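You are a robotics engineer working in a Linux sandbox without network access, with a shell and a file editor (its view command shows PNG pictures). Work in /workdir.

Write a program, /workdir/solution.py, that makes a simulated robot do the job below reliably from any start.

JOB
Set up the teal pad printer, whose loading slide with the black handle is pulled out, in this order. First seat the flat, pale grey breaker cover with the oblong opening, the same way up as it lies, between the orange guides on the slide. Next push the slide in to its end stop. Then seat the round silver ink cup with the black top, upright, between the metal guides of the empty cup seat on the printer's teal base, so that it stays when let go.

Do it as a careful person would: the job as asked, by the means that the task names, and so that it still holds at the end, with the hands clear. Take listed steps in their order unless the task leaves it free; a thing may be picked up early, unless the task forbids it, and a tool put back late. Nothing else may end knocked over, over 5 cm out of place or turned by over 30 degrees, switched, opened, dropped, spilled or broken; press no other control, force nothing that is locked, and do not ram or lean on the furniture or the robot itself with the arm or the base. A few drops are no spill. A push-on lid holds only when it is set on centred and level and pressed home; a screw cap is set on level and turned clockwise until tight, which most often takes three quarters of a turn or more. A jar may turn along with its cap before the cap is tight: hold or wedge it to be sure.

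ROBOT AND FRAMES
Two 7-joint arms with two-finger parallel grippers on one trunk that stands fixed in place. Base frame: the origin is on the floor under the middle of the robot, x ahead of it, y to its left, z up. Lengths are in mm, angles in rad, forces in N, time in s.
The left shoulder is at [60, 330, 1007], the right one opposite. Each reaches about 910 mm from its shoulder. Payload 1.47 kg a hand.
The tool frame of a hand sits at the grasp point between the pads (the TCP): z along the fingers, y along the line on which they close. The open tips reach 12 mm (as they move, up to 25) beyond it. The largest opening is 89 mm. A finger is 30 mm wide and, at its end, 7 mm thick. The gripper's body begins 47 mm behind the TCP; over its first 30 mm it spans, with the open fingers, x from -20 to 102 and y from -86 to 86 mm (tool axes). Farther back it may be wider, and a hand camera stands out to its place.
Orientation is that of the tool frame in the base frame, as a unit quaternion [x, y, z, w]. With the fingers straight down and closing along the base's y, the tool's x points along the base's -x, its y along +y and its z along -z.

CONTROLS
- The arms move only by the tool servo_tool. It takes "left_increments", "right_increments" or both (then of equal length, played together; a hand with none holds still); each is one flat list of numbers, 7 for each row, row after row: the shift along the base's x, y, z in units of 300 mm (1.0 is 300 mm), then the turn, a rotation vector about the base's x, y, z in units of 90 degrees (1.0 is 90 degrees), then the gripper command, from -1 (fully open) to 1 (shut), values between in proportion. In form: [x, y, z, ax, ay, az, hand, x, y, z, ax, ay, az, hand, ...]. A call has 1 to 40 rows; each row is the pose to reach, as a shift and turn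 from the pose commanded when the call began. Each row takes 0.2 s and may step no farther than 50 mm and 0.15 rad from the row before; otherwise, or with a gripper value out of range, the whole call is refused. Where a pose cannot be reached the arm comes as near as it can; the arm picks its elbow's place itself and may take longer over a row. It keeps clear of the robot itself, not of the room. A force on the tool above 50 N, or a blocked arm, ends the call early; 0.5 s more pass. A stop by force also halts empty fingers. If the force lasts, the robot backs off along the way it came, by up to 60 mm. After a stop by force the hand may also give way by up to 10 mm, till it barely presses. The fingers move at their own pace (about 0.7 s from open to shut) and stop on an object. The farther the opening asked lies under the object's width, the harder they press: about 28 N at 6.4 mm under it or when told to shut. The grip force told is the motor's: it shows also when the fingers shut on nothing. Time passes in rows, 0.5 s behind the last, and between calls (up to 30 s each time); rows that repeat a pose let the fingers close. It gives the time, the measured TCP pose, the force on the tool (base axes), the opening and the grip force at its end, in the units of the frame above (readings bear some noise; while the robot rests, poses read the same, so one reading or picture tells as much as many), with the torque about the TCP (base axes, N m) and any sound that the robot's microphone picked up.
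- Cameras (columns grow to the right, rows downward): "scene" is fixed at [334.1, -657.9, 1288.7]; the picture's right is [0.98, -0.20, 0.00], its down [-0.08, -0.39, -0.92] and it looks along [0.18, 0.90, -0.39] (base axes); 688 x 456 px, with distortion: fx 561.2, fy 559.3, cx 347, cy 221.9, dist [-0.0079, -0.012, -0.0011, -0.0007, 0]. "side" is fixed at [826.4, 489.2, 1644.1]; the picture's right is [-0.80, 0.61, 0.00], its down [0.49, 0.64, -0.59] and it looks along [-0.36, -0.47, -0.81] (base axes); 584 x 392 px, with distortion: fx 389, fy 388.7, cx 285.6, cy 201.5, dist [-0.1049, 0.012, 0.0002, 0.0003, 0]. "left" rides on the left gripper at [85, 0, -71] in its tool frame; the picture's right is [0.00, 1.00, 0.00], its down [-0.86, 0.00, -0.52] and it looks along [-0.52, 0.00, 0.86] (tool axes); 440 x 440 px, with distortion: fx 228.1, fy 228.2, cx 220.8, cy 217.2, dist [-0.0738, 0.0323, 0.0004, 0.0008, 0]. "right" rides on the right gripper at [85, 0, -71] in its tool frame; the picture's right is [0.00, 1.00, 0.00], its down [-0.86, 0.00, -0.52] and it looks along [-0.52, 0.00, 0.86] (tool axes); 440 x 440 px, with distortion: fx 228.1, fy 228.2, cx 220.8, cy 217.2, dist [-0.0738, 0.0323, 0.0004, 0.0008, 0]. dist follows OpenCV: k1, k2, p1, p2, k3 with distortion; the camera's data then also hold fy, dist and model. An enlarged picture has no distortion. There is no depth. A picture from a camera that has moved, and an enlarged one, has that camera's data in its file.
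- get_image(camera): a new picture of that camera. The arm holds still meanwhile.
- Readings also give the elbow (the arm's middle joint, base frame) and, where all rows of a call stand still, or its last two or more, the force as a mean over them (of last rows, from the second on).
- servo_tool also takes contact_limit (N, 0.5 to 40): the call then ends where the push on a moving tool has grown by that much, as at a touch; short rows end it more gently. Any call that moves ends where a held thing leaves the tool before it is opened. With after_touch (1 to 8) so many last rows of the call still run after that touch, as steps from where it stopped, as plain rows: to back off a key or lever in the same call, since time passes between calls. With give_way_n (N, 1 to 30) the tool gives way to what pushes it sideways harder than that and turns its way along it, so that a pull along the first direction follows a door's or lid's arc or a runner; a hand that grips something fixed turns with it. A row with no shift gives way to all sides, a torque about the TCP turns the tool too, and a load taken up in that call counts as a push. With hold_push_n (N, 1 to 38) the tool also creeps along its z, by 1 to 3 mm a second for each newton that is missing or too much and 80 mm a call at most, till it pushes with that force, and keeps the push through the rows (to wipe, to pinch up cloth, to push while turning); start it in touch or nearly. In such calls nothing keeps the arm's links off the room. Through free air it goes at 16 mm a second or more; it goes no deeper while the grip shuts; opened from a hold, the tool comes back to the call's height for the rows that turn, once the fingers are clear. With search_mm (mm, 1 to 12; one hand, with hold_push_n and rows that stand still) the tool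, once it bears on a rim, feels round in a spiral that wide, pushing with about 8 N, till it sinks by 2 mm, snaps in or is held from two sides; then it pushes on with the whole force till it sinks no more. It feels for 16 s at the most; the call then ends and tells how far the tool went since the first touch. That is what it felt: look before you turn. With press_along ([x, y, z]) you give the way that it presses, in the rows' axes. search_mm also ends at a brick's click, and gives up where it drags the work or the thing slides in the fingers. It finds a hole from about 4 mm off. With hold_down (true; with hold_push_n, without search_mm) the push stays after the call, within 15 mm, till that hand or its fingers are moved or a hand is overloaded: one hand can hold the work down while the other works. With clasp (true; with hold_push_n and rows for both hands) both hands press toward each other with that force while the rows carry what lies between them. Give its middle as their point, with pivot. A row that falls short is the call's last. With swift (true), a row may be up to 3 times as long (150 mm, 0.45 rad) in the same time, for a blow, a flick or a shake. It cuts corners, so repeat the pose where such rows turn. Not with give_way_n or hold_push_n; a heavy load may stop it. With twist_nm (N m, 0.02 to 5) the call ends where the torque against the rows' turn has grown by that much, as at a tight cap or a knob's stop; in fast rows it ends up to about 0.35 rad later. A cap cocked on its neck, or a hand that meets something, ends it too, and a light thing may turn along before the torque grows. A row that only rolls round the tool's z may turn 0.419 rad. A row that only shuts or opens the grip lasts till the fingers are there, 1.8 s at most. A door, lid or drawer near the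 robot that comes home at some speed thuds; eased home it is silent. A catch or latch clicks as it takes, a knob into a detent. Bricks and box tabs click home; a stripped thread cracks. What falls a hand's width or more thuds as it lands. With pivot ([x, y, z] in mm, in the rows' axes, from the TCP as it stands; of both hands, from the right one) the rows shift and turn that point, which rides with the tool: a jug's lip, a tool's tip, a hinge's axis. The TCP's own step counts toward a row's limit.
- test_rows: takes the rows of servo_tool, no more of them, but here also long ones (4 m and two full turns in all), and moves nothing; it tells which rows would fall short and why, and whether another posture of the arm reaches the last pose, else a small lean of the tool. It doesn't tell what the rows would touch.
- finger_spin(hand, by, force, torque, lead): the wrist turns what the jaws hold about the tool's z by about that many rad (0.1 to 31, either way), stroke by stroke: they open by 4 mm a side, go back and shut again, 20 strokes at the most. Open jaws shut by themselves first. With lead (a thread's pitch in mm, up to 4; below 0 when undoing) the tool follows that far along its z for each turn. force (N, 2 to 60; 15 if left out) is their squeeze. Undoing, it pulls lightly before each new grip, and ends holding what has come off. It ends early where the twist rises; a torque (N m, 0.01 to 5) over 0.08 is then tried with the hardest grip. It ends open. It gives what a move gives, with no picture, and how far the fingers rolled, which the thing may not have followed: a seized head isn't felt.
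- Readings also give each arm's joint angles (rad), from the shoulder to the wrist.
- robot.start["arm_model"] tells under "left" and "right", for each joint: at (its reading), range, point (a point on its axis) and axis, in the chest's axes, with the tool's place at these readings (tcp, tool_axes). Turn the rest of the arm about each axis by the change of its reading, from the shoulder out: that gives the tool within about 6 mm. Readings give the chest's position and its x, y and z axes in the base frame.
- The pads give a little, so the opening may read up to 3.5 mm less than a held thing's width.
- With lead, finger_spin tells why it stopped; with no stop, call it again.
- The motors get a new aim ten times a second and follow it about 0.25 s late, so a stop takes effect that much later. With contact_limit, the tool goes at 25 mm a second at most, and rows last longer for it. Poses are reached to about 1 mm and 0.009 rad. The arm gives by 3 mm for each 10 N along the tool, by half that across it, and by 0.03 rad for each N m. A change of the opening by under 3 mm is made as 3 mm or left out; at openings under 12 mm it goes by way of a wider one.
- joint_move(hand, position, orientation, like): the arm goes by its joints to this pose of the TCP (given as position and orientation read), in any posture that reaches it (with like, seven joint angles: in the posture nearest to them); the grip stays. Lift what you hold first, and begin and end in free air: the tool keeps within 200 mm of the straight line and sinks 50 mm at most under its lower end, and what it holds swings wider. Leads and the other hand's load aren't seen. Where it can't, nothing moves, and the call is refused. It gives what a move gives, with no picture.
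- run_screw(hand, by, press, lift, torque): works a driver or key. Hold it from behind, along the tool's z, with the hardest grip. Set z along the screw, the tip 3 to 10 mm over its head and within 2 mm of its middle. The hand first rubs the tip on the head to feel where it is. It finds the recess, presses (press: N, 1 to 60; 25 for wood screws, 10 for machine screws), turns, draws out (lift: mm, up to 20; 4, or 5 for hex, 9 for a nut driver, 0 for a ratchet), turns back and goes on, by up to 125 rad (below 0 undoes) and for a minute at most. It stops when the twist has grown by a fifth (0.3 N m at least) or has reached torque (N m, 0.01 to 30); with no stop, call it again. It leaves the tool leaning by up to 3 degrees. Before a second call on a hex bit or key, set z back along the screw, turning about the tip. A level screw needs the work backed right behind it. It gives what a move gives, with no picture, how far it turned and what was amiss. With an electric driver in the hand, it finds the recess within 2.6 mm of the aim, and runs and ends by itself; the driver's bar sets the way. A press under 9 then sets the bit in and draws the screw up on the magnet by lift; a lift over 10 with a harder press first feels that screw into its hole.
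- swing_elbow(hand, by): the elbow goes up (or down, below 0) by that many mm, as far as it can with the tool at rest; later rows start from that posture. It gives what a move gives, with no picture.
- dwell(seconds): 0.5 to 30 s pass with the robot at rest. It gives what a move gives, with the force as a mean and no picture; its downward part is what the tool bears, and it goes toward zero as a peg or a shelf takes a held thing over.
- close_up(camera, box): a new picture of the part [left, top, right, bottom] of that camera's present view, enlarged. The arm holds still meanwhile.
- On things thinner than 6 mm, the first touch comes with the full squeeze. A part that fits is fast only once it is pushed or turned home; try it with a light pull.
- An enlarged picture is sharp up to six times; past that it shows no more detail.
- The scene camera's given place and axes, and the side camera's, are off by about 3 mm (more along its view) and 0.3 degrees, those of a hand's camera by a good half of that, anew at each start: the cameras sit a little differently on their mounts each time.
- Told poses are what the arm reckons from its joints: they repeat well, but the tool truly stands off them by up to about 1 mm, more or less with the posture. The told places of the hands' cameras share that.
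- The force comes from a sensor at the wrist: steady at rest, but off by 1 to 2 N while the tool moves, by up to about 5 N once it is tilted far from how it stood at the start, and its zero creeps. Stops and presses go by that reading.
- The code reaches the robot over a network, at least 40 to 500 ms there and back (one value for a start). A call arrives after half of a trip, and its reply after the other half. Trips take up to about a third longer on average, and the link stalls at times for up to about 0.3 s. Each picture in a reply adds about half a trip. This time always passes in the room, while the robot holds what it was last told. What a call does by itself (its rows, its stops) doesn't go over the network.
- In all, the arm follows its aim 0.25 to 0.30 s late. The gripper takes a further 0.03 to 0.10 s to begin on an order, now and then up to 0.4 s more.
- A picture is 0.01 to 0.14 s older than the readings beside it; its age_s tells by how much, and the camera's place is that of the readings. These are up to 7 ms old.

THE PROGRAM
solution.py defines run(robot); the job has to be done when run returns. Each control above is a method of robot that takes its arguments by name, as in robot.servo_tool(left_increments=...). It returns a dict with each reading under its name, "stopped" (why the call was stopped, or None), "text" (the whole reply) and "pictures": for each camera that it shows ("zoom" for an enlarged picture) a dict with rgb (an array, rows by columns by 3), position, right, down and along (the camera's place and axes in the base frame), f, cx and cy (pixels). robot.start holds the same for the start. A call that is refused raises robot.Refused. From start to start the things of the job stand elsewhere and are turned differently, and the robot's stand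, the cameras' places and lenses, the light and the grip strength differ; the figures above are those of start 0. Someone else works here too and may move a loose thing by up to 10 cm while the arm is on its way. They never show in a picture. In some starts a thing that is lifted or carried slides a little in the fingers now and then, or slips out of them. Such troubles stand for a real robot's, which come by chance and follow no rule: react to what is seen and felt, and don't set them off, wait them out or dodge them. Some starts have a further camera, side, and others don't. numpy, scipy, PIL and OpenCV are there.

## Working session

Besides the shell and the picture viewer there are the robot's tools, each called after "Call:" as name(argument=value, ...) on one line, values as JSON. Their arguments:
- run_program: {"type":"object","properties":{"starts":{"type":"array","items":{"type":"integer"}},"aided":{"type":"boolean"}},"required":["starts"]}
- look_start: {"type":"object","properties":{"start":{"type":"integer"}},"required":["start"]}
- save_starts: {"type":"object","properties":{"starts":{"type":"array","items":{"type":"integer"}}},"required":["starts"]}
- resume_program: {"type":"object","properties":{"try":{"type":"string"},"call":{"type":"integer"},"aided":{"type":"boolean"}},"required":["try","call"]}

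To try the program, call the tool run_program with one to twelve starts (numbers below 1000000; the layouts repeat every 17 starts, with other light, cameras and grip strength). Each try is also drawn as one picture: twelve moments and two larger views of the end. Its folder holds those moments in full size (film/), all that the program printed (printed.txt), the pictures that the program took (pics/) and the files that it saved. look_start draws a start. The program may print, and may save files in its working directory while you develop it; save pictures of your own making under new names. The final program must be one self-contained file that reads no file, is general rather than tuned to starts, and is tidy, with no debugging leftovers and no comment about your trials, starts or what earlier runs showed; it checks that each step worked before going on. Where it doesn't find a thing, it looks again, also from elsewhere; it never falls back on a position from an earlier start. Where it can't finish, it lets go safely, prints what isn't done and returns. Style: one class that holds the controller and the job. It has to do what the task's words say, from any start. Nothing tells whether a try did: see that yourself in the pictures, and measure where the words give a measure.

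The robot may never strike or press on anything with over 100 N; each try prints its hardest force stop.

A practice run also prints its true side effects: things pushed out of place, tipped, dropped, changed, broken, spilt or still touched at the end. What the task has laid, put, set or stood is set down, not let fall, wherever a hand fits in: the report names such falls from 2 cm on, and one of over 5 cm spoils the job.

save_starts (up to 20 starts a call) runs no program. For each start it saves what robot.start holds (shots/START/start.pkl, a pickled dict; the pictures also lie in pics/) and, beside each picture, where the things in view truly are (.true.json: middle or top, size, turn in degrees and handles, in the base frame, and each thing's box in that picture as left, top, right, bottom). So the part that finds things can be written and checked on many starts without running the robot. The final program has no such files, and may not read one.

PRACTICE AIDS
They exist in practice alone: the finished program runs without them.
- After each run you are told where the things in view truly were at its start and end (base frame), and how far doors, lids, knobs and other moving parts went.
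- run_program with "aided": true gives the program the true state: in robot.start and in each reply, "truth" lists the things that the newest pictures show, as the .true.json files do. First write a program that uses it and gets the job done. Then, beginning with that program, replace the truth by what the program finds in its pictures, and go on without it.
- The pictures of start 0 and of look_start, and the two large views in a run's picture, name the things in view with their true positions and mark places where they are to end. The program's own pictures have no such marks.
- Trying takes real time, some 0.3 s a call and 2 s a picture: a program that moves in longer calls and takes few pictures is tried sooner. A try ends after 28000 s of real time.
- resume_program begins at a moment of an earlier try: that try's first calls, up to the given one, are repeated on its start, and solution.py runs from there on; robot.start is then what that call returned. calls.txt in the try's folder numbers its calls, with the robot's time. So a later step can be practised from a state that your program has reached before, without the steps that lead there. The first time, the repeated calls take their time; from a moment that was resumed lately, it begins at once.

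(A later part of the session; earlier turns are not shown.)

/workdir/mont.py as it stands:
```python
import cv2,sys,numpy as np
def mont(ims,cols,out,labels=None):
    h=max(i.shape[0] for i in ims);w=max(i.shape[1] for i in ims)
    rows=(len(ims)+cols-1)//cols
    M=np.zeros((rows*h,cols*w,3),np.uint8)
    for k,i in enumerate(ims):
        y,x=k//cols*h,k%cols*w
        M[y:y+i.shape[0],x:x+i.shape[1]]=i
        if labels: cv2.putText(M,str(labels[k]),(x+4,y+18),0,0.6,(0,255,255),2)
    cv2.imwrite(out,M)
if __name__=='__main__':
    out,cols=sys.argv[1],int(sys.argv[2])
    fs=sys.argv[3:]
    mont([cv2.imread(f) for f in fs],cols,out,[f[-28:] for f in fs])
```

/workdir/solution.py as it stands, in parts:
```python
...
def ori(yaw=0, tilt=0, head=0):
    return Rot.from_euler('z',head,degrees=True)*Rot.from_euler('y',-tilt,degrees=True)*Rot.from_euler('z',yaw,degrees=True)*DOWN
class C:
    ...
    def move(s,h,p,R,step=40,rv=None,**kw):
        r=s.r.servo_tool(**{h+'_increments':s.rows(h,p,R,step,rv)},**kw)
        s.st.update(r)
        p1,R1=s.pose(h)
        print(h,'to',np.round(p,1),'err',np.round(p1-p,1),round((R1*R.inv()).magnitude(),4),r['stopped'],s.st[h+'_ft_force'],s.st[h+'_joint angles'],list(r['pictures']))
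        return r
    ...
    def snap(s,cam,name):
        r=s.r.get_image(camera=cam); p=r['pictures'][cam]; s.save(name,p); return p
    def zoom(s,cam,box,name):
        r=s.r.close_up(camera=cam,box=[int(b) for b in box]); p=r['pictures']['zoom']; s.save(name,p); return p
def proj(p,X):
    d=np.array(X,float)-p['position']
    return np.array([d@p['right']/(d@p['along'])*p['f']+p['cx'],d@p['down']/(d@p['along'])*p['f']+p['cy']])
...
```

```bash
cd /workdir; ls -R runs/002_start0 | head -80; cut -c1-1500 runs/002_start0/printed.txt | head -60; cat runs/002_start0/calls.txt | cut -c1-250
```

```text
runs/002_start0:
calls.txt
cover_a.pkl
cover_full.pkl
cover_z.pkl
cup_a.pkl
cup_z.pkl
film
film.png
fix_a.pkl
fix_b.pkl
fix_bz.pkl
fix_c.pkl
fix_cz.pkl
fix_z.pkl
handle_z.pkl
pics
printed.txt
sc.pkl
sd.pkl
seat_a.pkl
seat_b.pkl
seat_bz.pkl
seat_z.pkl
solution.py

runs/002_start0/film:
00_0s.png
01_5s.png
02_5s.png
03_11s.png
04_19s.png
05_19s.png
06_24s.png
07_24s.png
08_31s.png
09_34s.png
10_34s.png
11_34s.png

runs/002_start0/pics:
000_left.json
000_left.png
000_right.json
000_right.png
000_scene.json
000_scene.png
000_side.json
000_side.png
002_right.json
002_right.png
003_zoom.json
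003_zoom.png
004_zoom.json
004_zoom.png
009_right.json
009_right.png
010_zoom.json
010_zoom.png
011_zoom.json
011_zoom.png
014_right.json
014_right.png
015_zoom.json
015_zoom.png
018_right.json
018_right.png
019_zoom.json
019_zoom.png
023_left.json
023_left.png
024_zoom.json
024_zoom.png
027_left.json
027_left.png
028_zoom.json
028_zoom.png
034_left.json
034_left.png
035_zoom.json
<class 'list'> [{'name': 'blank breaker cover', 'centre': [588.0, -148.0, 830.0], 'size': [75.0, 130.0, 20.0], 'yaw': 98.0, 'tilt': 0, 'foot_top_z': [820.0, 840.0]}, {'name': 'pad printer fixture', 'top': [640.0, 44.0, 876.0], 'size': [136.0, 81.0], 'yaw': -90.0}, {'name': 'pad printer loading slide', 'centre': [605.0, 44.0, 872.0], 'handles': [[482.0, 44.0, 888.0]], 'moves': 'slides', 'axis': [-1.0, 0.0, 0.0], 'now': 130.0, 'shut_open': [0.0, 130.0]}, {'name': 'ink cup', 'centre': [519.0, 311.0, 848.0], 'size': [66.0, 66.0, 56.0], 'yaw': 168.0, 'tilt': 0, 'foot_top_z': [820.0, 876.0]}, {'name': 'ink cup seat', 'top': [780.0, 250.0, 870.0], 'size': [72.0, 72.0], 'yaw': -90.0}, {'name': 'pad printer power switch', 'centre': [675.0, -96.0, 905.0], 'handles': [[672.0, -96.0, 905.0]], 'moves': 'turns', 'axis': [1.0, 0.0, 0.0], 'pivot': [690.0, -96.0, 905.0], 'now': 0.0, 'shut_open': [0.0, 90.0]}, {'name': 'pad printer print button', 'centre': [681.0, -184.0, 905.0], 'handles': [[675.0, -184.0, 905.0]], 'moves': 'slides', 'axis': [1.0, 0.0, 0.0], 'now': -0.0, 'shut_open': [0.0, 2.0]}, {'name': 'pad printer printing pad', 'centre': [770.0, 80.0, 1000.0], 'moves': 'slides', 'axis': [0.0, 0.0, -1.0], 'now': -0.0, 'shut_open': [0.0, 70.0]}]
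right to [ 600 -148 1000] err [ 0.  -0.2 -0.5] 0.002 None [0.0, -0.1, -0.1] [0.501, 0.332, -0.213, 1.527, 0.072, 1.29, -2.862] []
clock: 2.5
left_position: [352.2, 171.5, 1112.1]
left_orientation: [0.0, 1.0, 0.001, -0.001]
left_ft_force: [-0.1, 0.1, 0.0]
left_torque: [-0.02, -0.01, 0.0]
left_grip_width: 88.7
left_grasp_force: 0.1
left_joint angles: [1.045, -0.529, -0.389, 2.072, -0.192, 1.569, -2.435]
left_elbow: [24.0, 432.0, 1285.1]
right_position: [600.0, -148.2, 999.5]
right_orientation: [0.0, 1.0, 0.0, -0.001]
right_ft_force: [0.0, -0.1, -0.1]
right_torque: [0.02, 0.0, 0.0]
right_grip_width: 88.7
right_grasp_force: 0.1
right_joint angles: [0.501, 0.332, -0.213, 1.527, 0.072, 1.29, -2.862]
right_elbow: [191.8, -270.8, 1267.0]
right joints allow a turn about the tool's z of: [6.283, -0.175]
chest position: [0.1, -0.1, 1006.9]
chest axes: [[1.0, 0.0, 0.0], [0.0, 1.0, 0.0], [0.0, 0.0, 1.0]]
{'stopped': None, 'clock': 2.5, 'left_position': [352.2, 171.5, 1112.1], 'left_orientation': [0.0, 1.0, 0.001, -0.001], 'left_ft_force': [-0.1, 0.1, 0.0], 'left_torque': [-0.02, -0.01, 0.0], 'left_grip_width': 88.7, 'left_grasp_force': 0.1, 'left_joint angles': [1.045, -0.529, -0.389, 2.072, -0.192, 1.569, -2.435], 'left_elbow': [24.0, 432.0, 1285.1], 'right_position': [600.0, -148.2, 999.5], 'right_orientation': [0.0, 1.0, 0.0, -0.001], 'right_ft_force': [0.0, -0.1, -0.1], 'right_torque': [0.02, 0.0, 0.0], 'right_grip_width': 88.7, 'right_grasp_force': 0.1, 'right_joint angles': [0.501, 0.332, -0.213, 1.527, 0.072, 1.29, -2.862], 'right_elbow': [191.8, -270.8, 1267.0], "right joints allow a turn about the tool's z of": [6.283, -0.175], 'chest position': [0.1, -0.1, 1006.9], 'chest axes': [[1.0, 0.0, 0.0], [0.0, 1.0, 0.0], [0.0, 0.0, 1.0]], 'truth': [{'name': 'blank breaker cover', 'centre':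 [588.0, -148.0, 830.0], 'size': [75.0, 130.0, 20.0], 'yaw': 98.0, 'tilt': 0, 'foot_top_z': [820.0, 840.0]}, {'name': 'pad printer fixture', 'top': [640.0, 44.0, 876.0], 'size': [136.0, 81.0], 'yaw': -90.0}, {'name': 'pad printer loading slide', 'centre': [605.0, 44.0, 872.0], 'handles': [[482.0, 44.0, 888.0]], 'moves': 'slides', 'axis': [-1.0, 0.0, 0.0], 'now': 130.0, 'shut_open': [0.0, 130.0]}, {'name': 'ink cup', 'centre': [519.0, 311.0, 848.0], 'size': [66.0, 66.0, 56.0], 'yaw': 168.0, 'tilt': 0, 'foot_top_z': [820.0, 876.0]}, {'name': 'ink cup seat', 'top': [780.0, 250.0, 870.0], 'siz
{'position': array([ 514.4, -148.4, 1070.7]), 'right': array([-6.0e-04,  1.0e+00,  1.6e-03]), 'down': array([ 8.554e-01, -3.000e-04,  5.182e-01]), 'along': array([ 0.5182,  0.0017, -0.8554]), 'f': 893.4, 'cx': 223.4, 'cy': 448.5, 'age_s': 0.034, 'rgb': (440, 440, 3)}
{'position': array([ 514.3, -148.4, 1070.7]), 'right': array([-5.0e-04,  1.0e+00,  1.6e-03]), 'down': array([ 8.554e-01, -4.000e-04,  5.180e-01]), 'along': array([ 0.518 ,  0.0016, -0.8554]), 'f': 218.6, 'cx': 221.3, 'cy': 217.3, 'age_s': 0.017, 'rgb': (440, 440, 3)}
left to [ 400  350 1100] err [-0.2  0.5  0. ] 0.0028 None [0.0, -0.1, 0.2] [0.913, -0.644, -0.667, 2.077, -0.38, 1.599, -2.8] []
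right to [ 600 -100 1050] err [0.1 0.  0.2] 0.0 None [-0.1, -0.2, 0.0] [0.534, 0.403, -0.178, 1.279, 0.07, 1.466, -2.78] []
right to [ 620   44 1020] err [-1.  -0.1 -0.3] 0.0092 None [0.2, 0.0, -0.1] [0.702, 1.011, -0.553, 0.394, 0.473, 1.778, -2.649] []
right to [ 620   44 1020] err [-1.1 -0.1 -0.2] 1.5688 None [0.3, 0.0, 0.0] [0.702, 1.009, -0.553, 0.396, 0.473, 1.778, -2.649] []
right to [ 620   44 1020] err [-1.1 -2.3 -0.5] 0.0057 None [0.0, -0.2, -0.1] [0.604, 0.963, -0.077, 0.438, 0.068, 1.74, -2.567] []
right to [ 620   44 1020] err [-1.1 -2.4 -0.8] 1.5668 None [0.0, -0.2, -0.1] [0.604, 0.963, -0.079, 0.438, 0.07, 1.74, -2.567] []
right to [ 450 -200 1100] err [-0.5 -0.1 -0.1] 0.0035 None [0.4, 0.2, -0.2] [0.642, -0.236, -0.274, 1.897, -0.066, 1.47, -2.758] []
left to [480 311 960] err [-0.5 -0.2  0.4] 0.0055 None [0.1, 0.1, -0.1] [0.944, -0.496, -0.831, 2.452, -0.539, 0.84, -2.683] []
left to [740 260 980] err [ 0.8  0.5 -0.8] 0.0043 None [-0.1, 0.2, -0.3] [0.279, 0.436, -0.199, 1.597, 0.051, 0.679, -3.06] []
left to [ 550  300 1050] err [-1.  -0.8  0.5] 0.004 None [0.0, 0.1, -0.2] [-0.524, 0.04, 0.6, 1.763, -0.023, 1.342, -3.06] []
left to [ 550  300 1050] err [-0.3  0.4 -1.9] 0.7258 None [-0.1, 0.6, -0.1] [-0.733, 1.576, 2.384, 1.63, -1.51, 2.382, -3.063] []
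left to [ 550  300 1050] err [-0.6  0.2 -1.6] 2.281 None [0.0, 0.2, 0.0] [-0.733, 1.574, 2.382, 1.63, -1.508, 2.384, -3.061] []
left to [ 720  260 1000] err [-170.6   40.2   48.3] 2.3295 None [0.0, 0.3, 0.0] [-0.733, 1.574, 2.382, 1.63, -1.508, 2.384, -3.061] []
1 2.5 s servo_tool
2 2.7 s get_image
3 2.9 s close_up
4 3.2 s close_up
5 5.2 s servo_tool
6 6.5 s servo_tool
7 9.4 s servo_tool
8 9.6 s get_image
9 9.9 s close_up
10 10.1 s close_up
11 11.1 s servo_tool
12 11.3 s get_image
13 11.5 s close_up
14 14.5 s servo_tool
15 15.4 s servo_tool
16 15.5 s get_image
17 15.8 s close_up
18 18.8 s servo_tool
19 20.6 s servo_tool
20 20.8 s get_image
21 21.1 s close_up
22 23.9 s servo_tool
23 24.1 s get_image
24 24.4 s close_up
25 26.6 s servo_tool
26 31.4 s servo_tool
27 32.3 s servo_tool
28 33.2 s servo_tool
29 33.3 s get_image
30 33.6 s close_up
31 33.8 s get_image
32 34.1 s get_image
```

View /workdir/runs/002_start0/film.png

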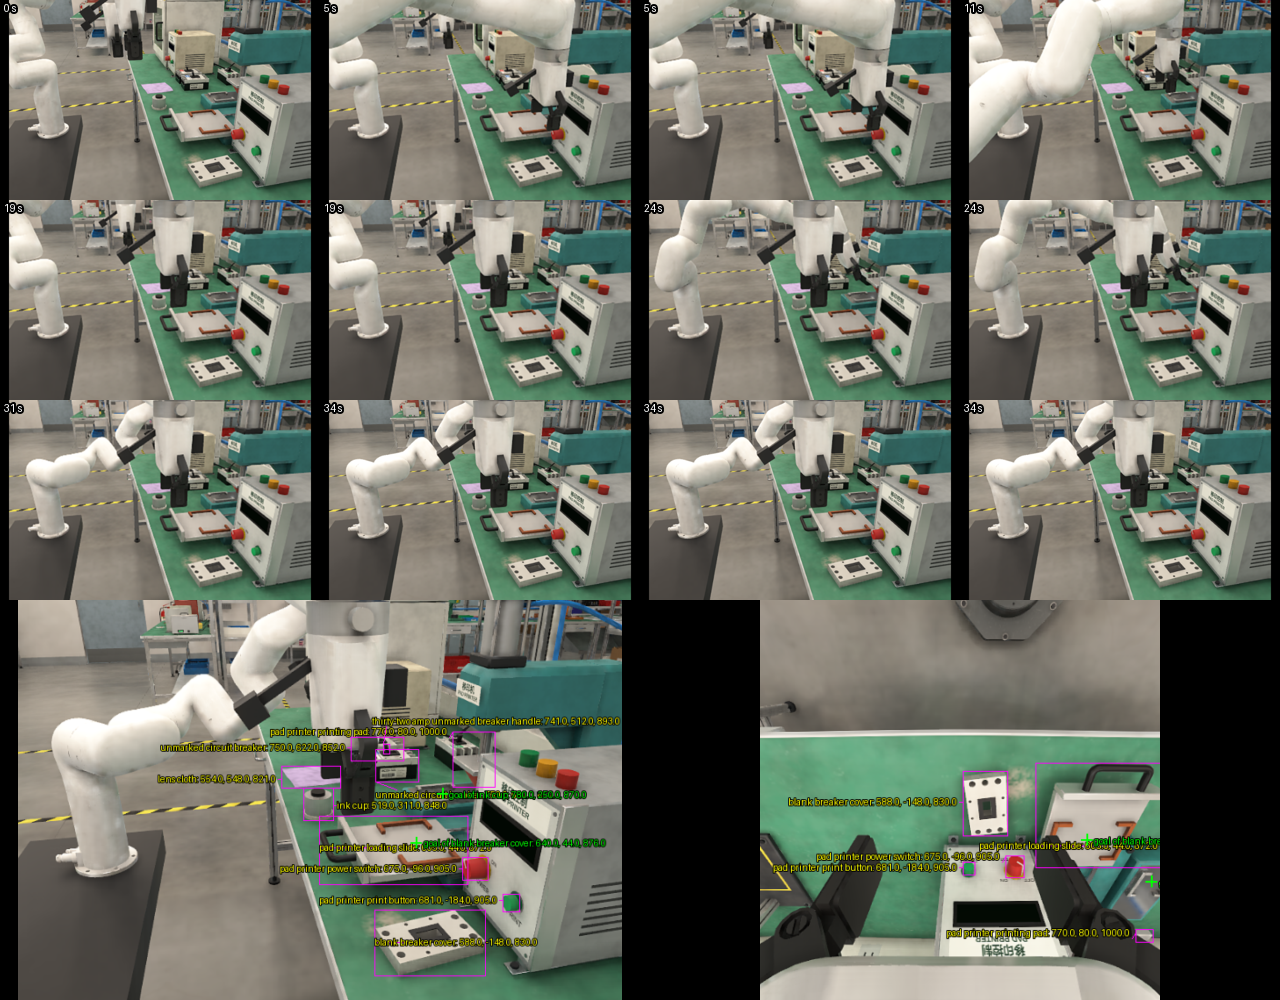

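```bash
cd /workdir; python3 mont.py v/a.png 4 $(for n in 002_right 003_zoom 009_right 010_zoom 011_zoom 023_left 024_zoom 027_left 028_zoom; do echo runs/002_start0/pics/$n.png; done)
```

```text
(no output)
```

View /workdir/v/a.png

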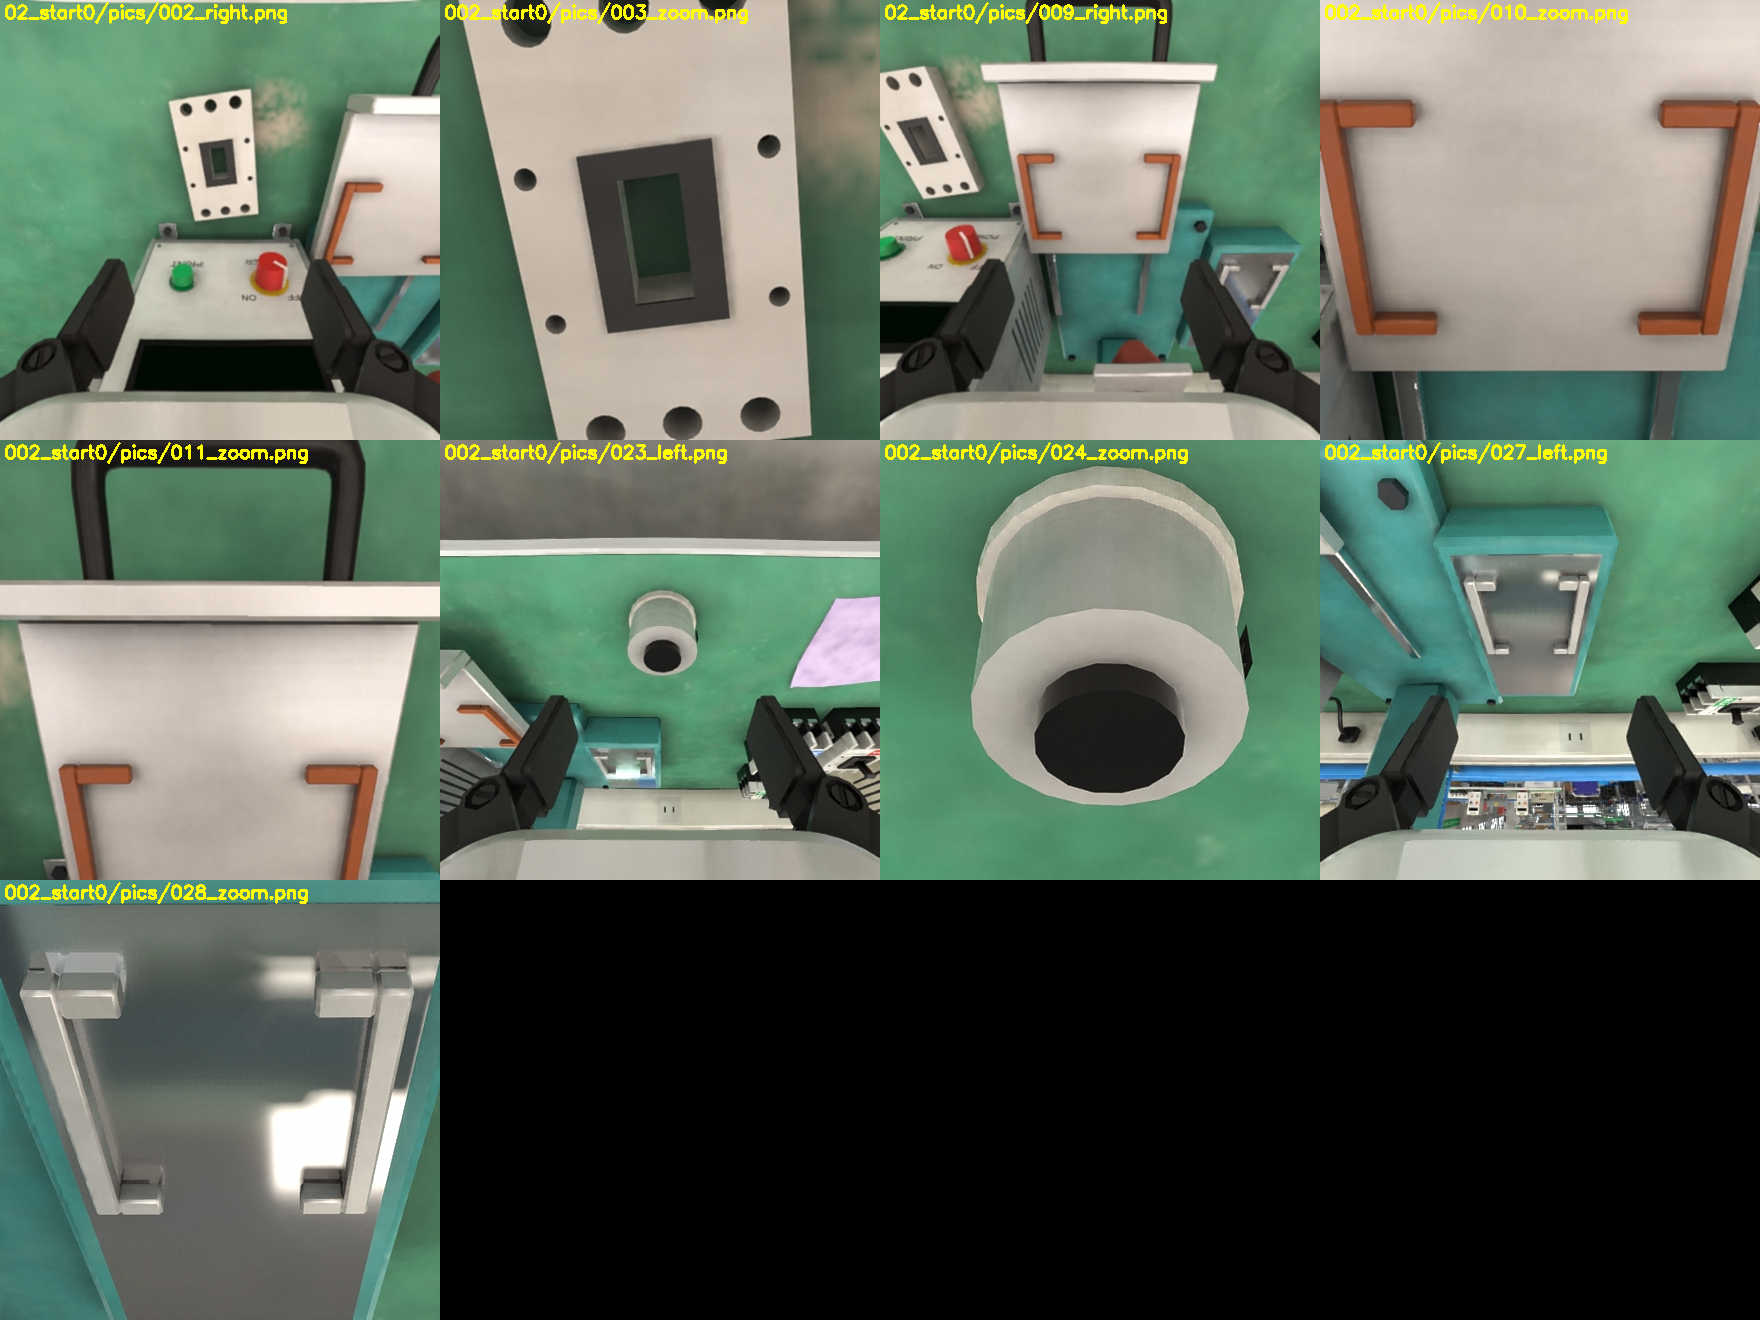

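```bash
cd /workdir; cp base.txt solution.py; cat >> solution.py <<'E'
def look(c,h,name,X,half):
    p=c.snap(h,name+'_a')
    u=proj(p,X); d=(np.array(X)-p['position'])@p['along']; r=half/d*p['f']
    c.zoom(h,[max(0,u[0]-r),max(0,u[1]-r),min(p['rgb'].shape[1],u[0]+r),min(p['rgb'].shape[0],u[1]+r)],name+'_z')
def run(robot):
    c=C(robot)
    c.move('right',[590,-148,950],ori(0))
    look(c,'right','cover0',[588,-148,840],80)
    c.move('right',[590,-148,950],ori(-90))
    c.move('right',[590,-148,950],ori(-179))
    c.move('right',[540,-148,950],ori(-180,20))
    look(c,'right','cover1',[588,-148,840],80)
    c.move('right',[400,-300,1100],ori(-180))
    c.move('left',[540,100,1050],ori(0))
    look(c,'left','handle0',[500,44,885],100)
    c.move('left',[480,44,950],ori(0))
    look(c,'left','handle1',[500,44,885],100)
    look(c,'left','fix1',[640,44,880],90)
    c.move('left',[560,100,1000],ori(90))
    c.move('left',[640,44,960],ori(90))
    look(c,'left','fix90',[640,44,880],90)
    look(c,'scene','hand90',[640,44,1050],200)
    c.move('left',[560,100,1000],ori(179))
    c.move('left',[560,44,980],ori(180,25))
    look(c,'left','fix180',[640,44,880],90)
    look(c,'left','handle180',[500,44,885],100)
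    c.move('left',[480,311,930],ori(180,30))
    look(c,'left','cup180',[519,311,860],50)
    look(c,'scene','hand180',[420,311,1020],200)
    c.move('left',[560,270,1000],ori(180,30))
    c.move('left',[740,250,970],ori(180,30))
    look(c,'left','seat180',[780,250,875],75)
    c.move('left',[780,250,945],ori(180,30))
    look(c,'left','seat180b',[780,250,875],60)
    c.snap('scene','sc'); c.snap('side','sd')
    look(c,'side','handseat',[740,250,980],200)
    c.move('left',[600,270,1000],ori(180,30))
    c.move('left',[560,150,1000],ori(270,0))
    c.move('left',[640,44,960],ori(270))
    look(c,'left','fix270',[640,44,880],90)
    look(c,'scene','hand270',[640,44,1050],200)
    look(c,'scene','fixscene',[600,44,880],130)
E
```

```text
(no output)
```

Call:
run_program(starts=[0], aided=true)

```text
start 0: the program ran to its end; ended at 53 s after 54 calls; force stops 0; side effects: none; picture: runs/003_start0/film.png
truly, at the start (base frame, mm): blank breaker cover middle [588.0, -148.0, 830.0], turned 98.0 degrees; pad printer fixture top [640.0, 44.0, 876.0], turned -90.0 degrees; pad printer loading slide middle [605.0, 44.0, 872.0], slid to 130.0 (shut 0.0, open 130.0); ink cup middle [519.0, 311.0, 848.0], turned 168.0 degrees; ink cup seat top [780.0, 250.0, 870.0], turned -90.0 degrees; pad printer power switch middle [675.0, -96.0, 905.0], turned to 0.0 degrees (shut 0.0, open 90.0); pad printer print button middle [681.0, -184.0, 905.0], slid to -0.0 (shut 0.0, open 2.0); pad printer printing pad middle [770.0, 80.0, 1000.0], slid to -0.0 (shut 0.0, open 70.0)
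truly, at the end (base frame, mm): blank breaker cover middle [588.0, -148.0, 830.0], turned 98.0 degrees; pad printer fixture top [640.0, 44.0, 876.0], turned -90.0 degrees; pad printer loading slide middle [605.0, 44.0, 872.0], slid to 130.0 (shut 0.0, open 130.0); ink cup middle [519.0, 311.0, 848.0], turned 168.0 degrees; ink cup seat top [780.0, 250.0, 870.0], turned -90.0 degrees; pad printer printing pad middle [770.0, 80.0, 1000.0], slid to -0.0 (shut 0.0, open 70.0); pad printer power switch middle [675.0, -96.0, 905.0], turned to 0.0 degrees (shut 0.0, open 90.0); pad printer print button middle [681.0, -184.0, 905.0], slid to -0.0 (shut 0.0, open 2.0)
truly, parts that move: pad printer loading slide slides from 0 (shut) to 130 (open) mm: 130 at the start, 130 to 130 on the way, 130 at the end; pad printer power switch turns from 0 (shut) to 90 (open) degrees: 0 at the start, 0 to 0 on the way, 0 at the end; pad printer print button slides from 0 (shut) to 2 (open) mm: -0 at the start, -0 to -0 on the way, -0 at the end; pad printer printing pad slides from 0 (shut) to 70 (open) mm: -0 at the start, -0 to -0 on the way, -0 at the end; thirty-two amp unmarked breaker handle turns from -18 (shut) to 18 (open) degrees: -18 at the start, -18 to -18 on the way, -18 at the end; hundred twenty-five amp unmarked breaker handle turns from -18 (shut) to 18 (open) degrees: -18 at the start, -18 to -18 on the way, -18 at the end; sixty-three amp breaker handle turns from -18 (shut) to 18 (open) degrees: -18 at the start, -18 to -18 on the way, -18 at the end
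right to [ 590 -148  950] err [-0.1 -0.6 -0.2] 0.0 None [0.1, -0.1, 0.2] [0.511, 0.321, -0.209, 1.686, 0.072, 1.141, -2.859] []
right to [ 590 -148  950] err [-0.3  0.5  0.2] 0.004 None [-0.1, -0.3, 0.2] [0.688, 0.34, -0.415, 1.684, 0.15, 1.148, -1.342] []
right to [ 590 -148  950] err [-5.6 12.  -0.2] 0.0558 None [-17.9, 8.1, 2.0] [0.918, 0.351, -0.641, 1.724, 0.202, 1.11, 0.166] []
right to [ 540 -148  950] err [  6.  -11.9   0.4] 0.0607 None [0.2, -0.1, 0.4] [1.066, -0.024, -0.702, 2.213, -0.168, 0.658, 0.513] []
right to [ 400 -300 1100] err [ 0.2 -0.4  0.3] 0.0082 None [-0.2, 0.0, -0.1] [0.949, -0.599, -0.602, 2.084, -0.332, 1.569, 0.436] []
left to [ 540  100 1050] err [-0.2  0.  -0.3] 0.0028 None [0.0, 0.2, 0.0] [0.967, 0.218, -0.593, 1.573, 0.124, 1.389, -2.78] []
left to [480  44 950] err [-0.1 -0.2  0.1] 0.0028 None [0.0, 0.2, -0.1] [1.066, 0.162, -0.496, 1.915, 0.087, 1.089, -2.606] []
left to [ 560  100 1000] err [-0.1  0.6  0.2] 0.0077 None [-0.1, 0.1, 0.0] [1.082, 0.337, -0.771, 1.62, 0.234, 1.286, -1.297] []
left to [640  44 960] err [ 0.5 -0.9 -0.5] 0.0032 None [-0.1, 0.1, 0.0] [0.836, 0.737, -0.637, 1.131, 0.415, 1.393, -1.314] []
left to [ 560  100 1000] err [-0.4  1.   0.4] 0.0043 None [-0.1, 0.0, 0.1] [1.297, 0.443, -1.077, 1.614, 0.405, 1.326, 0.145] []
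left to [560  44 980] err [-0.1 -0.6  0.2] 0.0091 None [-0.1, 0.4, -0.1] [1.819, 0.382, -1.333, 2.012, 0.22, 0.66, 0.421] []
left to [480 311 930] err [0.8 0.2 0.8] 0.0045 None [-0.1, 0.1, -0.2] [2.639, 0.452, -2.506, 2.721, 0.63, 0.323, -0.398] []
left to [ 560  270 1000] err [-1.  -0.1 -1.4] 0.0045 None [0.0, 0.3, 0.0] [2.375, 0.339, -2.262, 2.372, 0.394, 0.496, -0.147] []
left to [740 250 970] err [ 0.3  0.4 -0.4] 0.0036 None [-0.2, 0.0, 0.1] [2.559, -0.572, -2.271, 1.662, -0.808, 0.674, 0.627] []
left to [780 250 945] err [-0.1 -0.5  0.3] 0.0065 None [-0.1, 0.1, 0.0] [2.686, -0.717, -2.363, 1.484, -0.848, 0.695, 0.609] []
left to [ 600  270 1000] err [0.1 0.7 0.3] 0.007 None [-0.1, 0.3, -0.1] [2.1, 0.204, -2.002, 2.239, 0.246, 0.48, -0.044] []
left to [ 560  150 1000] err [-0.4 -0.2 -0.4] 0.0032 None [0.2, 0.1, 0.0] [1.431, 0.559, -1.377, 1.684, 0.559, 1.372, 1.532] []
left to [640  44 960] err [ 0.7 -0.3  0.4] 0.0049 None [0.0, 0.2, 0.2] [1.009, 0.885, -1.042, 1.107, 0.737, 1.501, 1.691] []
```

```bash
cd /workdir; cat > pk.py <<'E'
import pickle,cv2,numpy as np,sys
from mont import mont
def load(run,n): return pickle.load(open(f'runs/{run}/{n}.pkl','rb'))
if __name__=='__main__':
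    run=sys.argv[1]
    mont([load(run,n)[0]['rgb'][:,:,::-1] for n in sys.argv[4:]],int(sys.argv[3]),sys.argv[2],sys.argv[4:])
E
python3 pk.py 003_start0 v/a.png 4 cover0_a cover0_z cover1_a cover1_z handle0_z handle1_z fix1_z fix90_a fix90_z fix180_a fix180_z handle180_z cup180_a cup180_z seat180_a seat180_z
python3 pk.py 003_start0 v/b.png 3 hand90_z hand180_z hand270_z handseat_z sc sd fixscene_z seat180b_a seat180b_z
```

```text
(no output)
```

View /workdir/v/a.png

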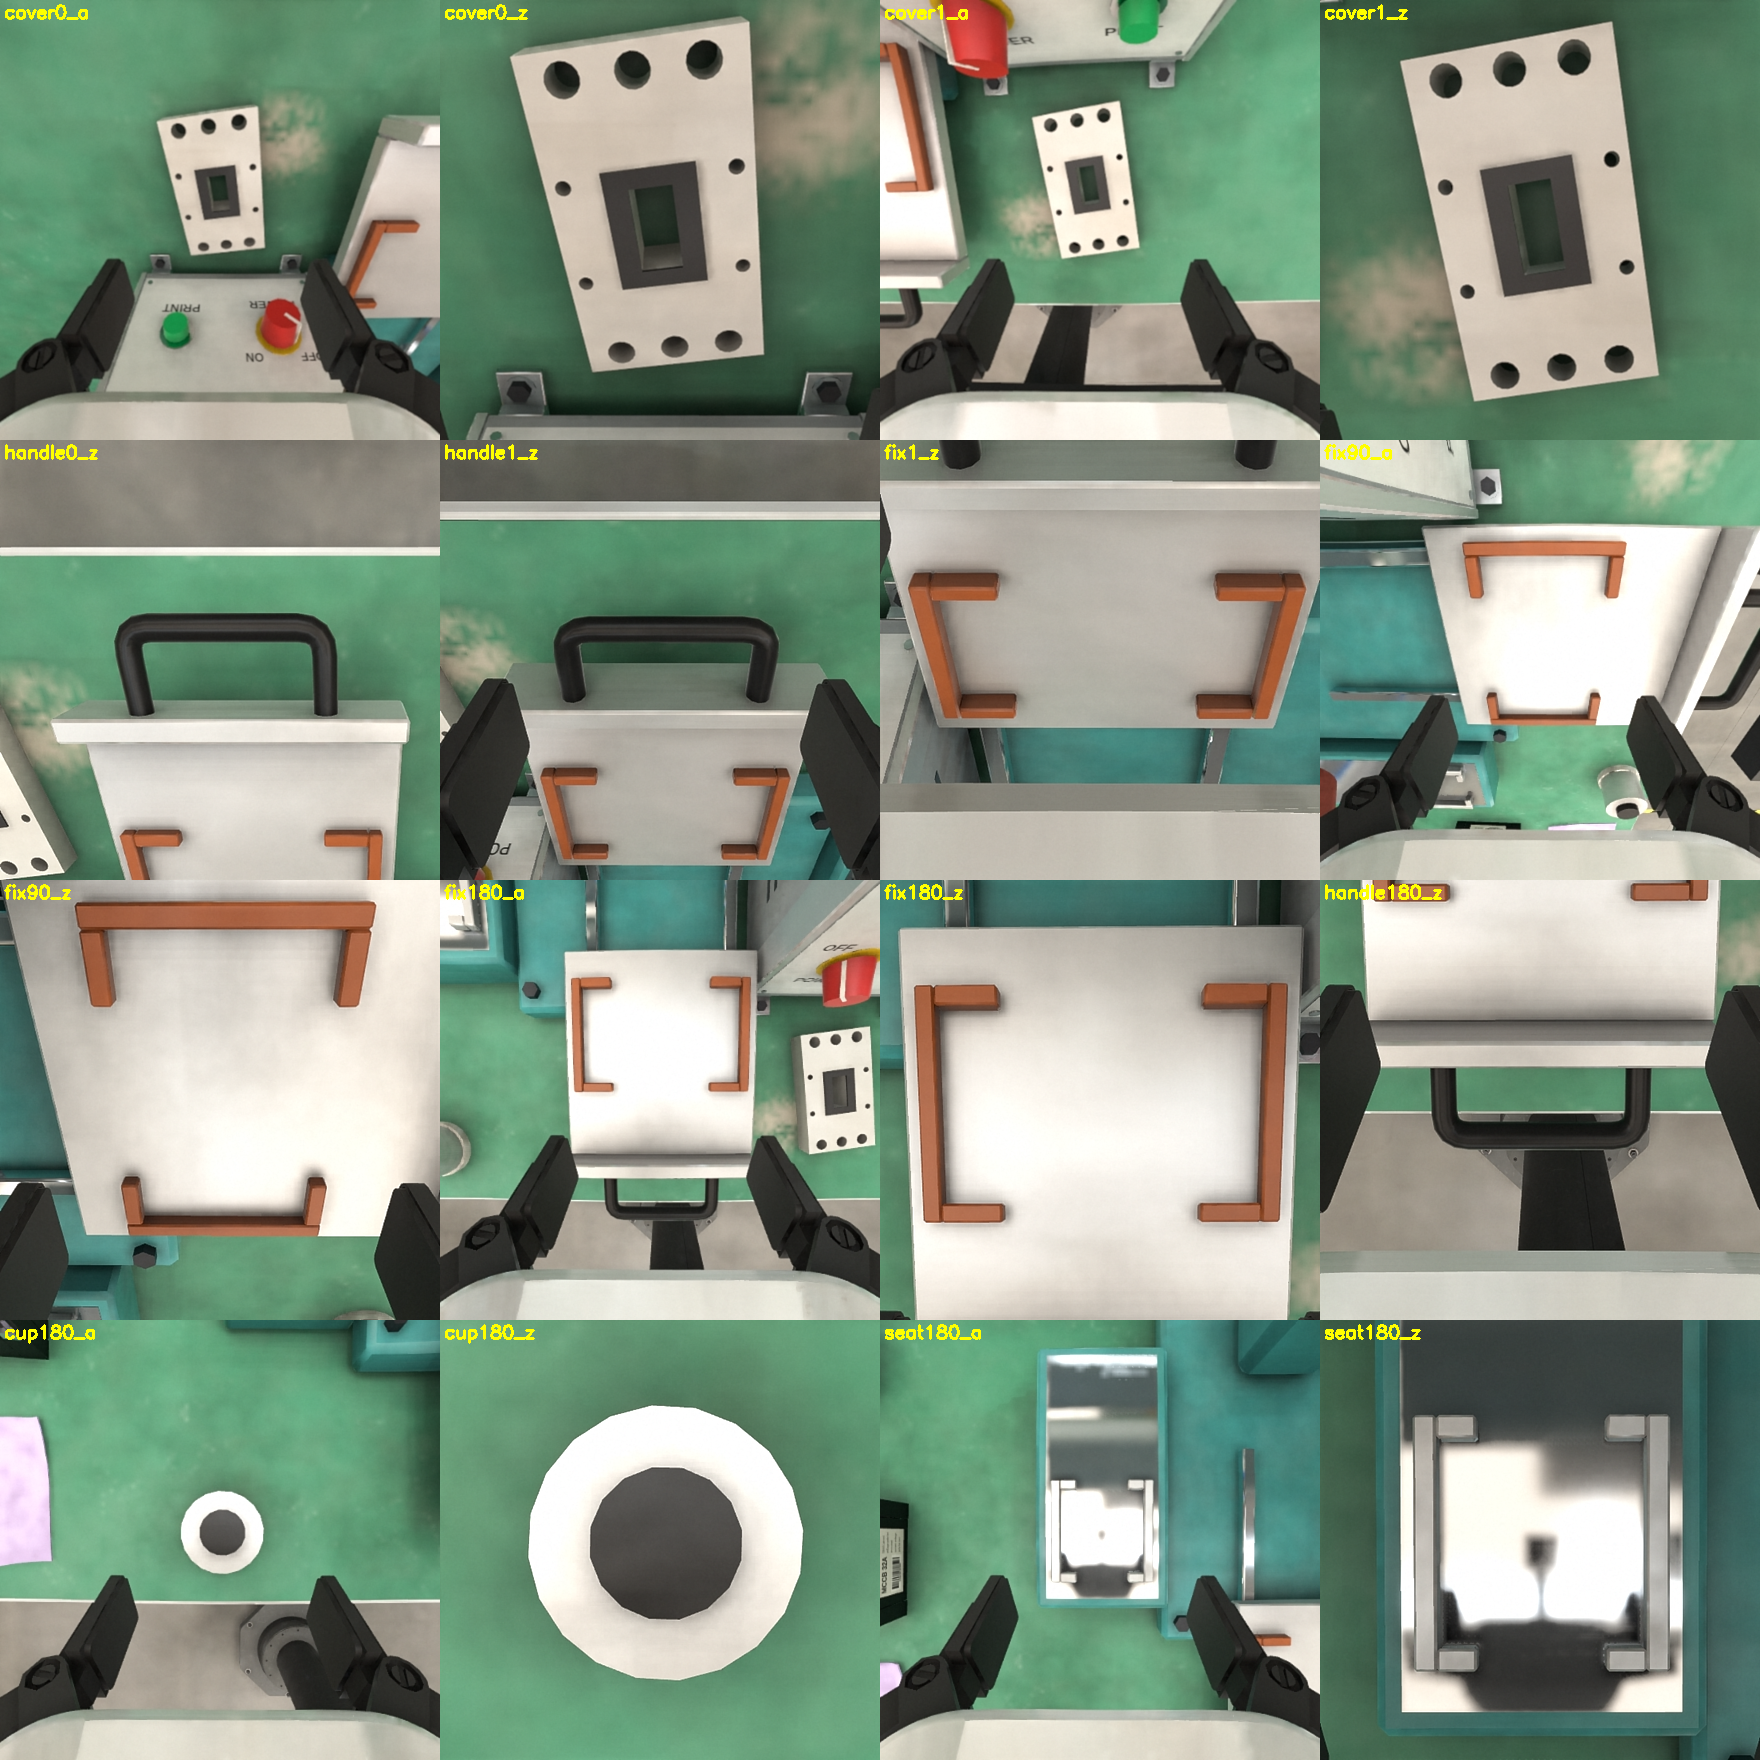

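View /workdir/v/b.png

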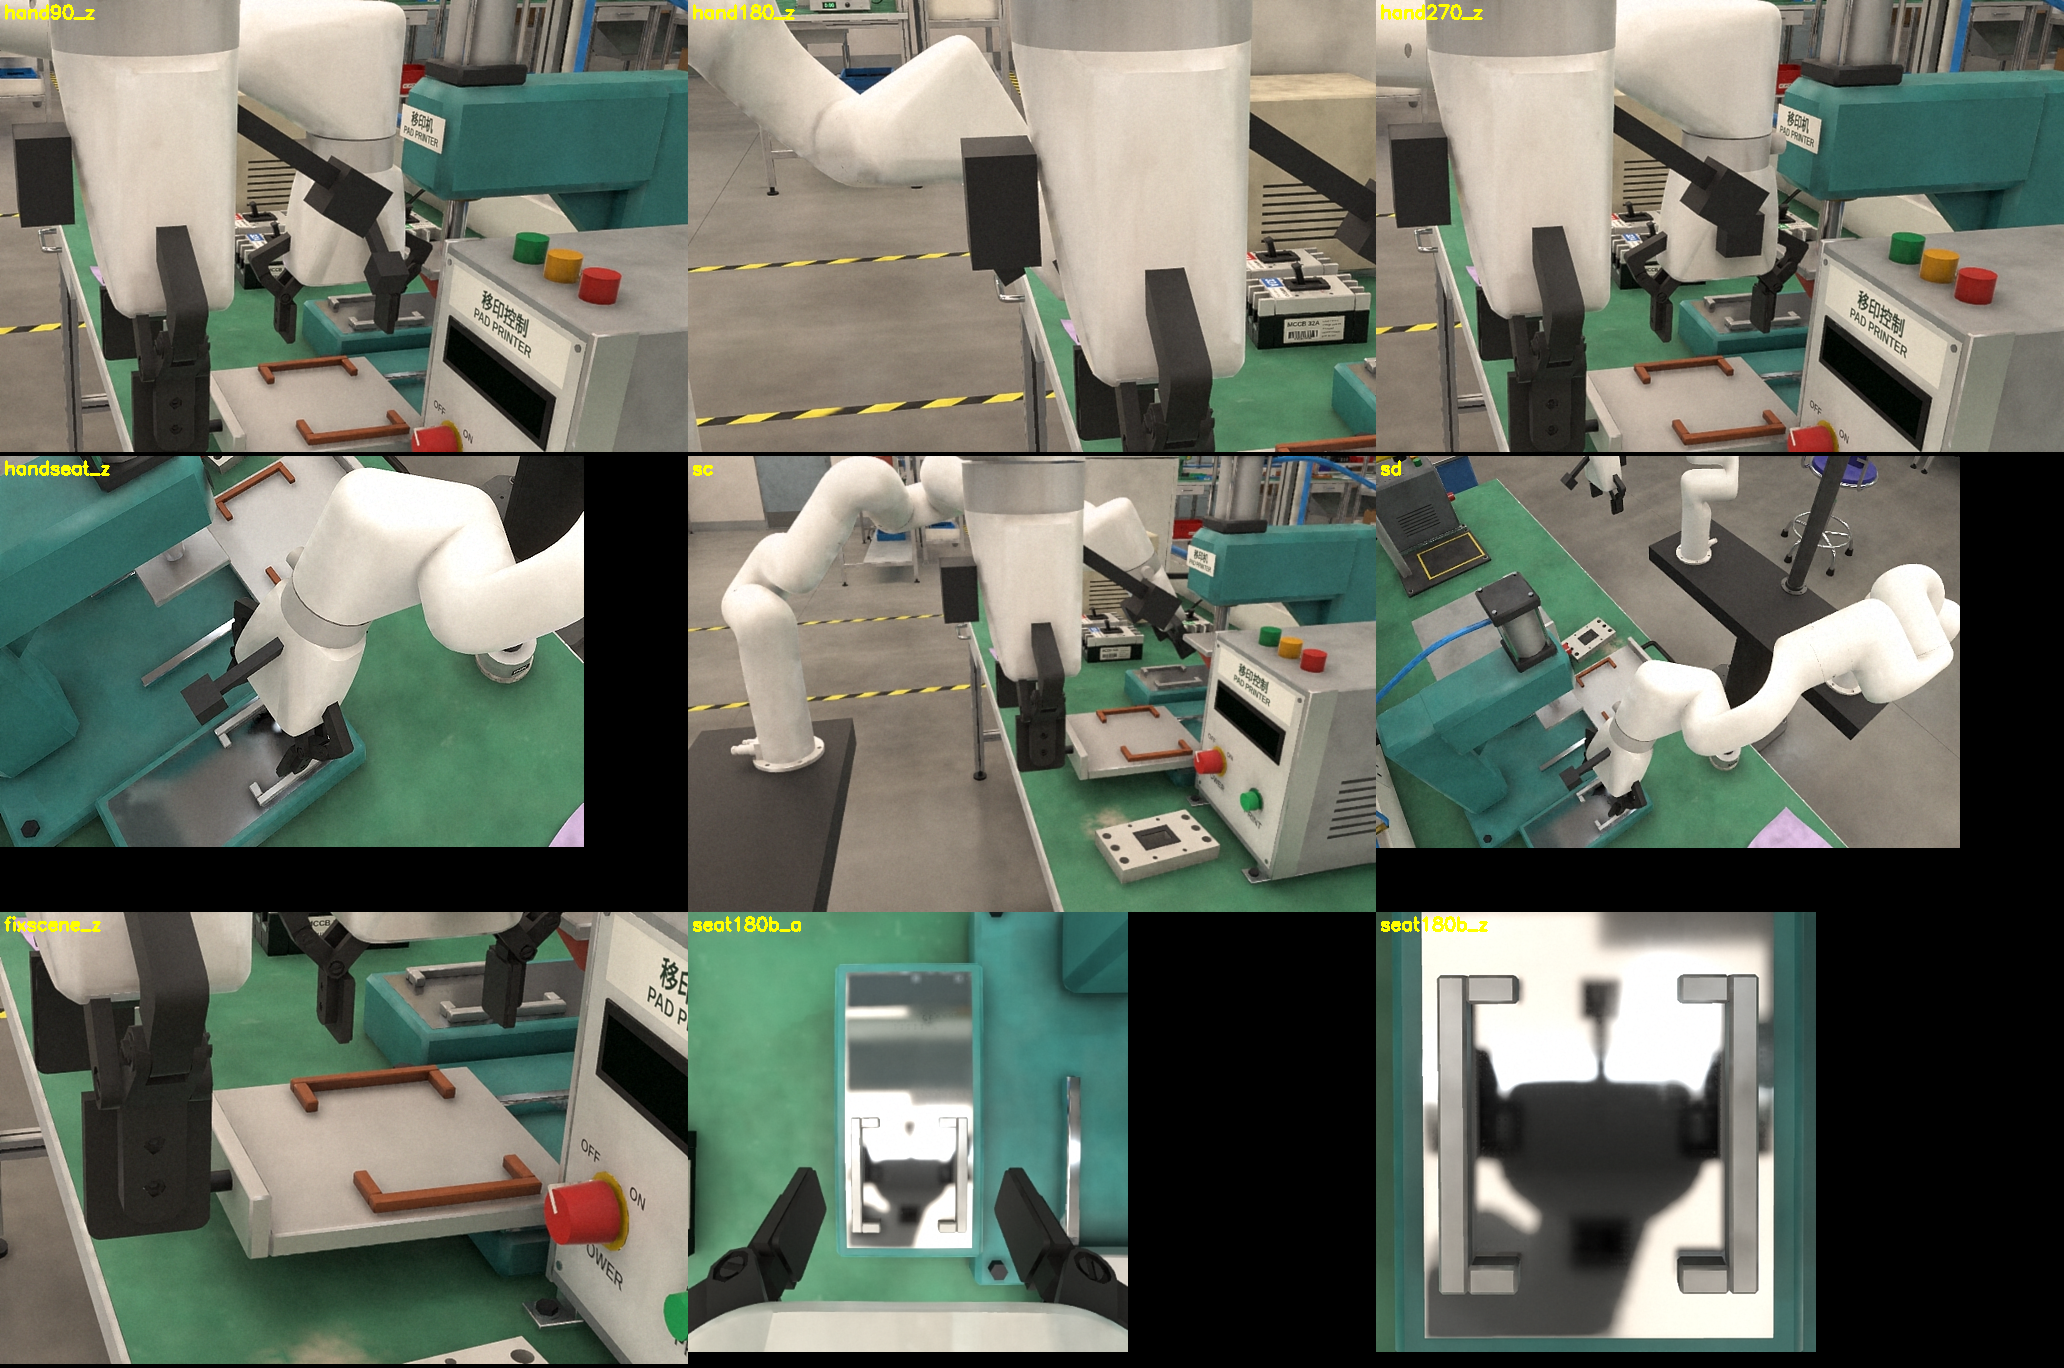

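```bash
cd /workdir; cat > geo.py <<'E'
import numpy as np, cv2
from pk import load
from mont import mont
def project(p,X):
    d=np.asarray(X,float)-p['position']
    z=d@p['along']; x=d@p['right']/z; y=d@p['down']/z
    if 'dist' in p:
        k1,k2,p1,p2,k3=p['dist']; r2=x*x+y*y; g=1+k1*r2+k2*r2**2+k3*r2**3
        x,y=x*g+2*p1*x*y+p2*(r2+2*x*x), y*g+p1*(r2+2*y*y)+2*p2*x*y
    return np.stack([p['f']*x+p['cx'],p.get('fy',p['f'])*y+p['cy']],-1)
def ray(p,u):
    x=(u[0]-p['cx'])/p['f']; y=(u[1]-p['cy'])/p.get('fy',p['f'])
    if 'dist' in p:
        x,y=cv2.undistortPoints(np.array([[[x,y]]],float),np.eye(3),np.array(p['dist']))[0,0]
    d=x*p['right']+y*p['down']+p['along']; return d/np.linalg.norm(d)
def tri(obs):
    A=np.zeros((3,3));b=np.zeros(3)
    for p,u in obs:
        d=ray(p,u); M=np.eye(3)-np.outer(d,d); A+=M; b+=M@p['position']
    X=np.linalg.solve(A,b)
    return X.round(1),[np.round(project(p,X)-u,1) for p,u in obs]
def ortho(p,c,ex,ey,half,s,grid=10):
    a=np.arange(-half[0],half[0],1/s); b=np.arange(-half[1],half[1],1/s)
    A,B=np.meshgrid(a,b)
    X=np.array(c)+A[...,None]*np.array(ex)+B[...,None]*np.array(ey)
    U=project(p,X).astype(np.float32)
    im=cv2.remap(np.ascontiguousarray(p['rgb'][:,:,::-1]),U[...,0],U[...,1],cv2.INTER_CUBIC)
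    if grid:
        o=im.copy()
        for g in np.arange(-(half[0]//grid)*grid,half[0],grid):
            x=int(round((g+half[0])*s)); cv2.line(o,(x,0),(x,im.shape[0]),(255,0,0) if g else (0,0,255),1); cv2.putText(im,str(int(g)),(x+1,10),0,0.33,(0,255,255),1)
        for g in np.arange(-(half[1]//grid)*grid,half[1],grid):
            y=int(round((g+half[1])*s)); cv2.line(o,(0,y),(im.shape[1],y),(255,0,0) if g else (0,0,255),1); cv2.putText(im,str(int(g)),(1,y-1),0,0.33,(0,255,255),1)
        im=cv2.addWeighted(im,0.7,o,0.3,0)
    return im
E
python3 - <<'E'
import sys; sys.path.insert(0,'/workdir')
from geo import *
R='003_start0'
P=lambda n: load(R,n)[0]
ims=[]
a=np.radians(98); ex=[np.cos(a),np.sin(a),0]; ey=[np.sin(a),-np.cos(a),0]
for n in ['cover0_z','cover1_z']: ims.append(ortho(P(n),[588,-148,840],ey,-np.array(ex),(90,60),5))
for n in ['fix180_z','fix1_z']: ims.append(ortho(P(n),[640,44,882],[0,1,0],[1,0,0],(90,60),5))
for n in ['seat180_z','seat180b_z']: ims.append(ortho(P(n),[780,250,876],[0,1,0],[1,0,0],(90,60),5))
mont(ims,2,'v/a.png')
E
```

```text
(no output)
```

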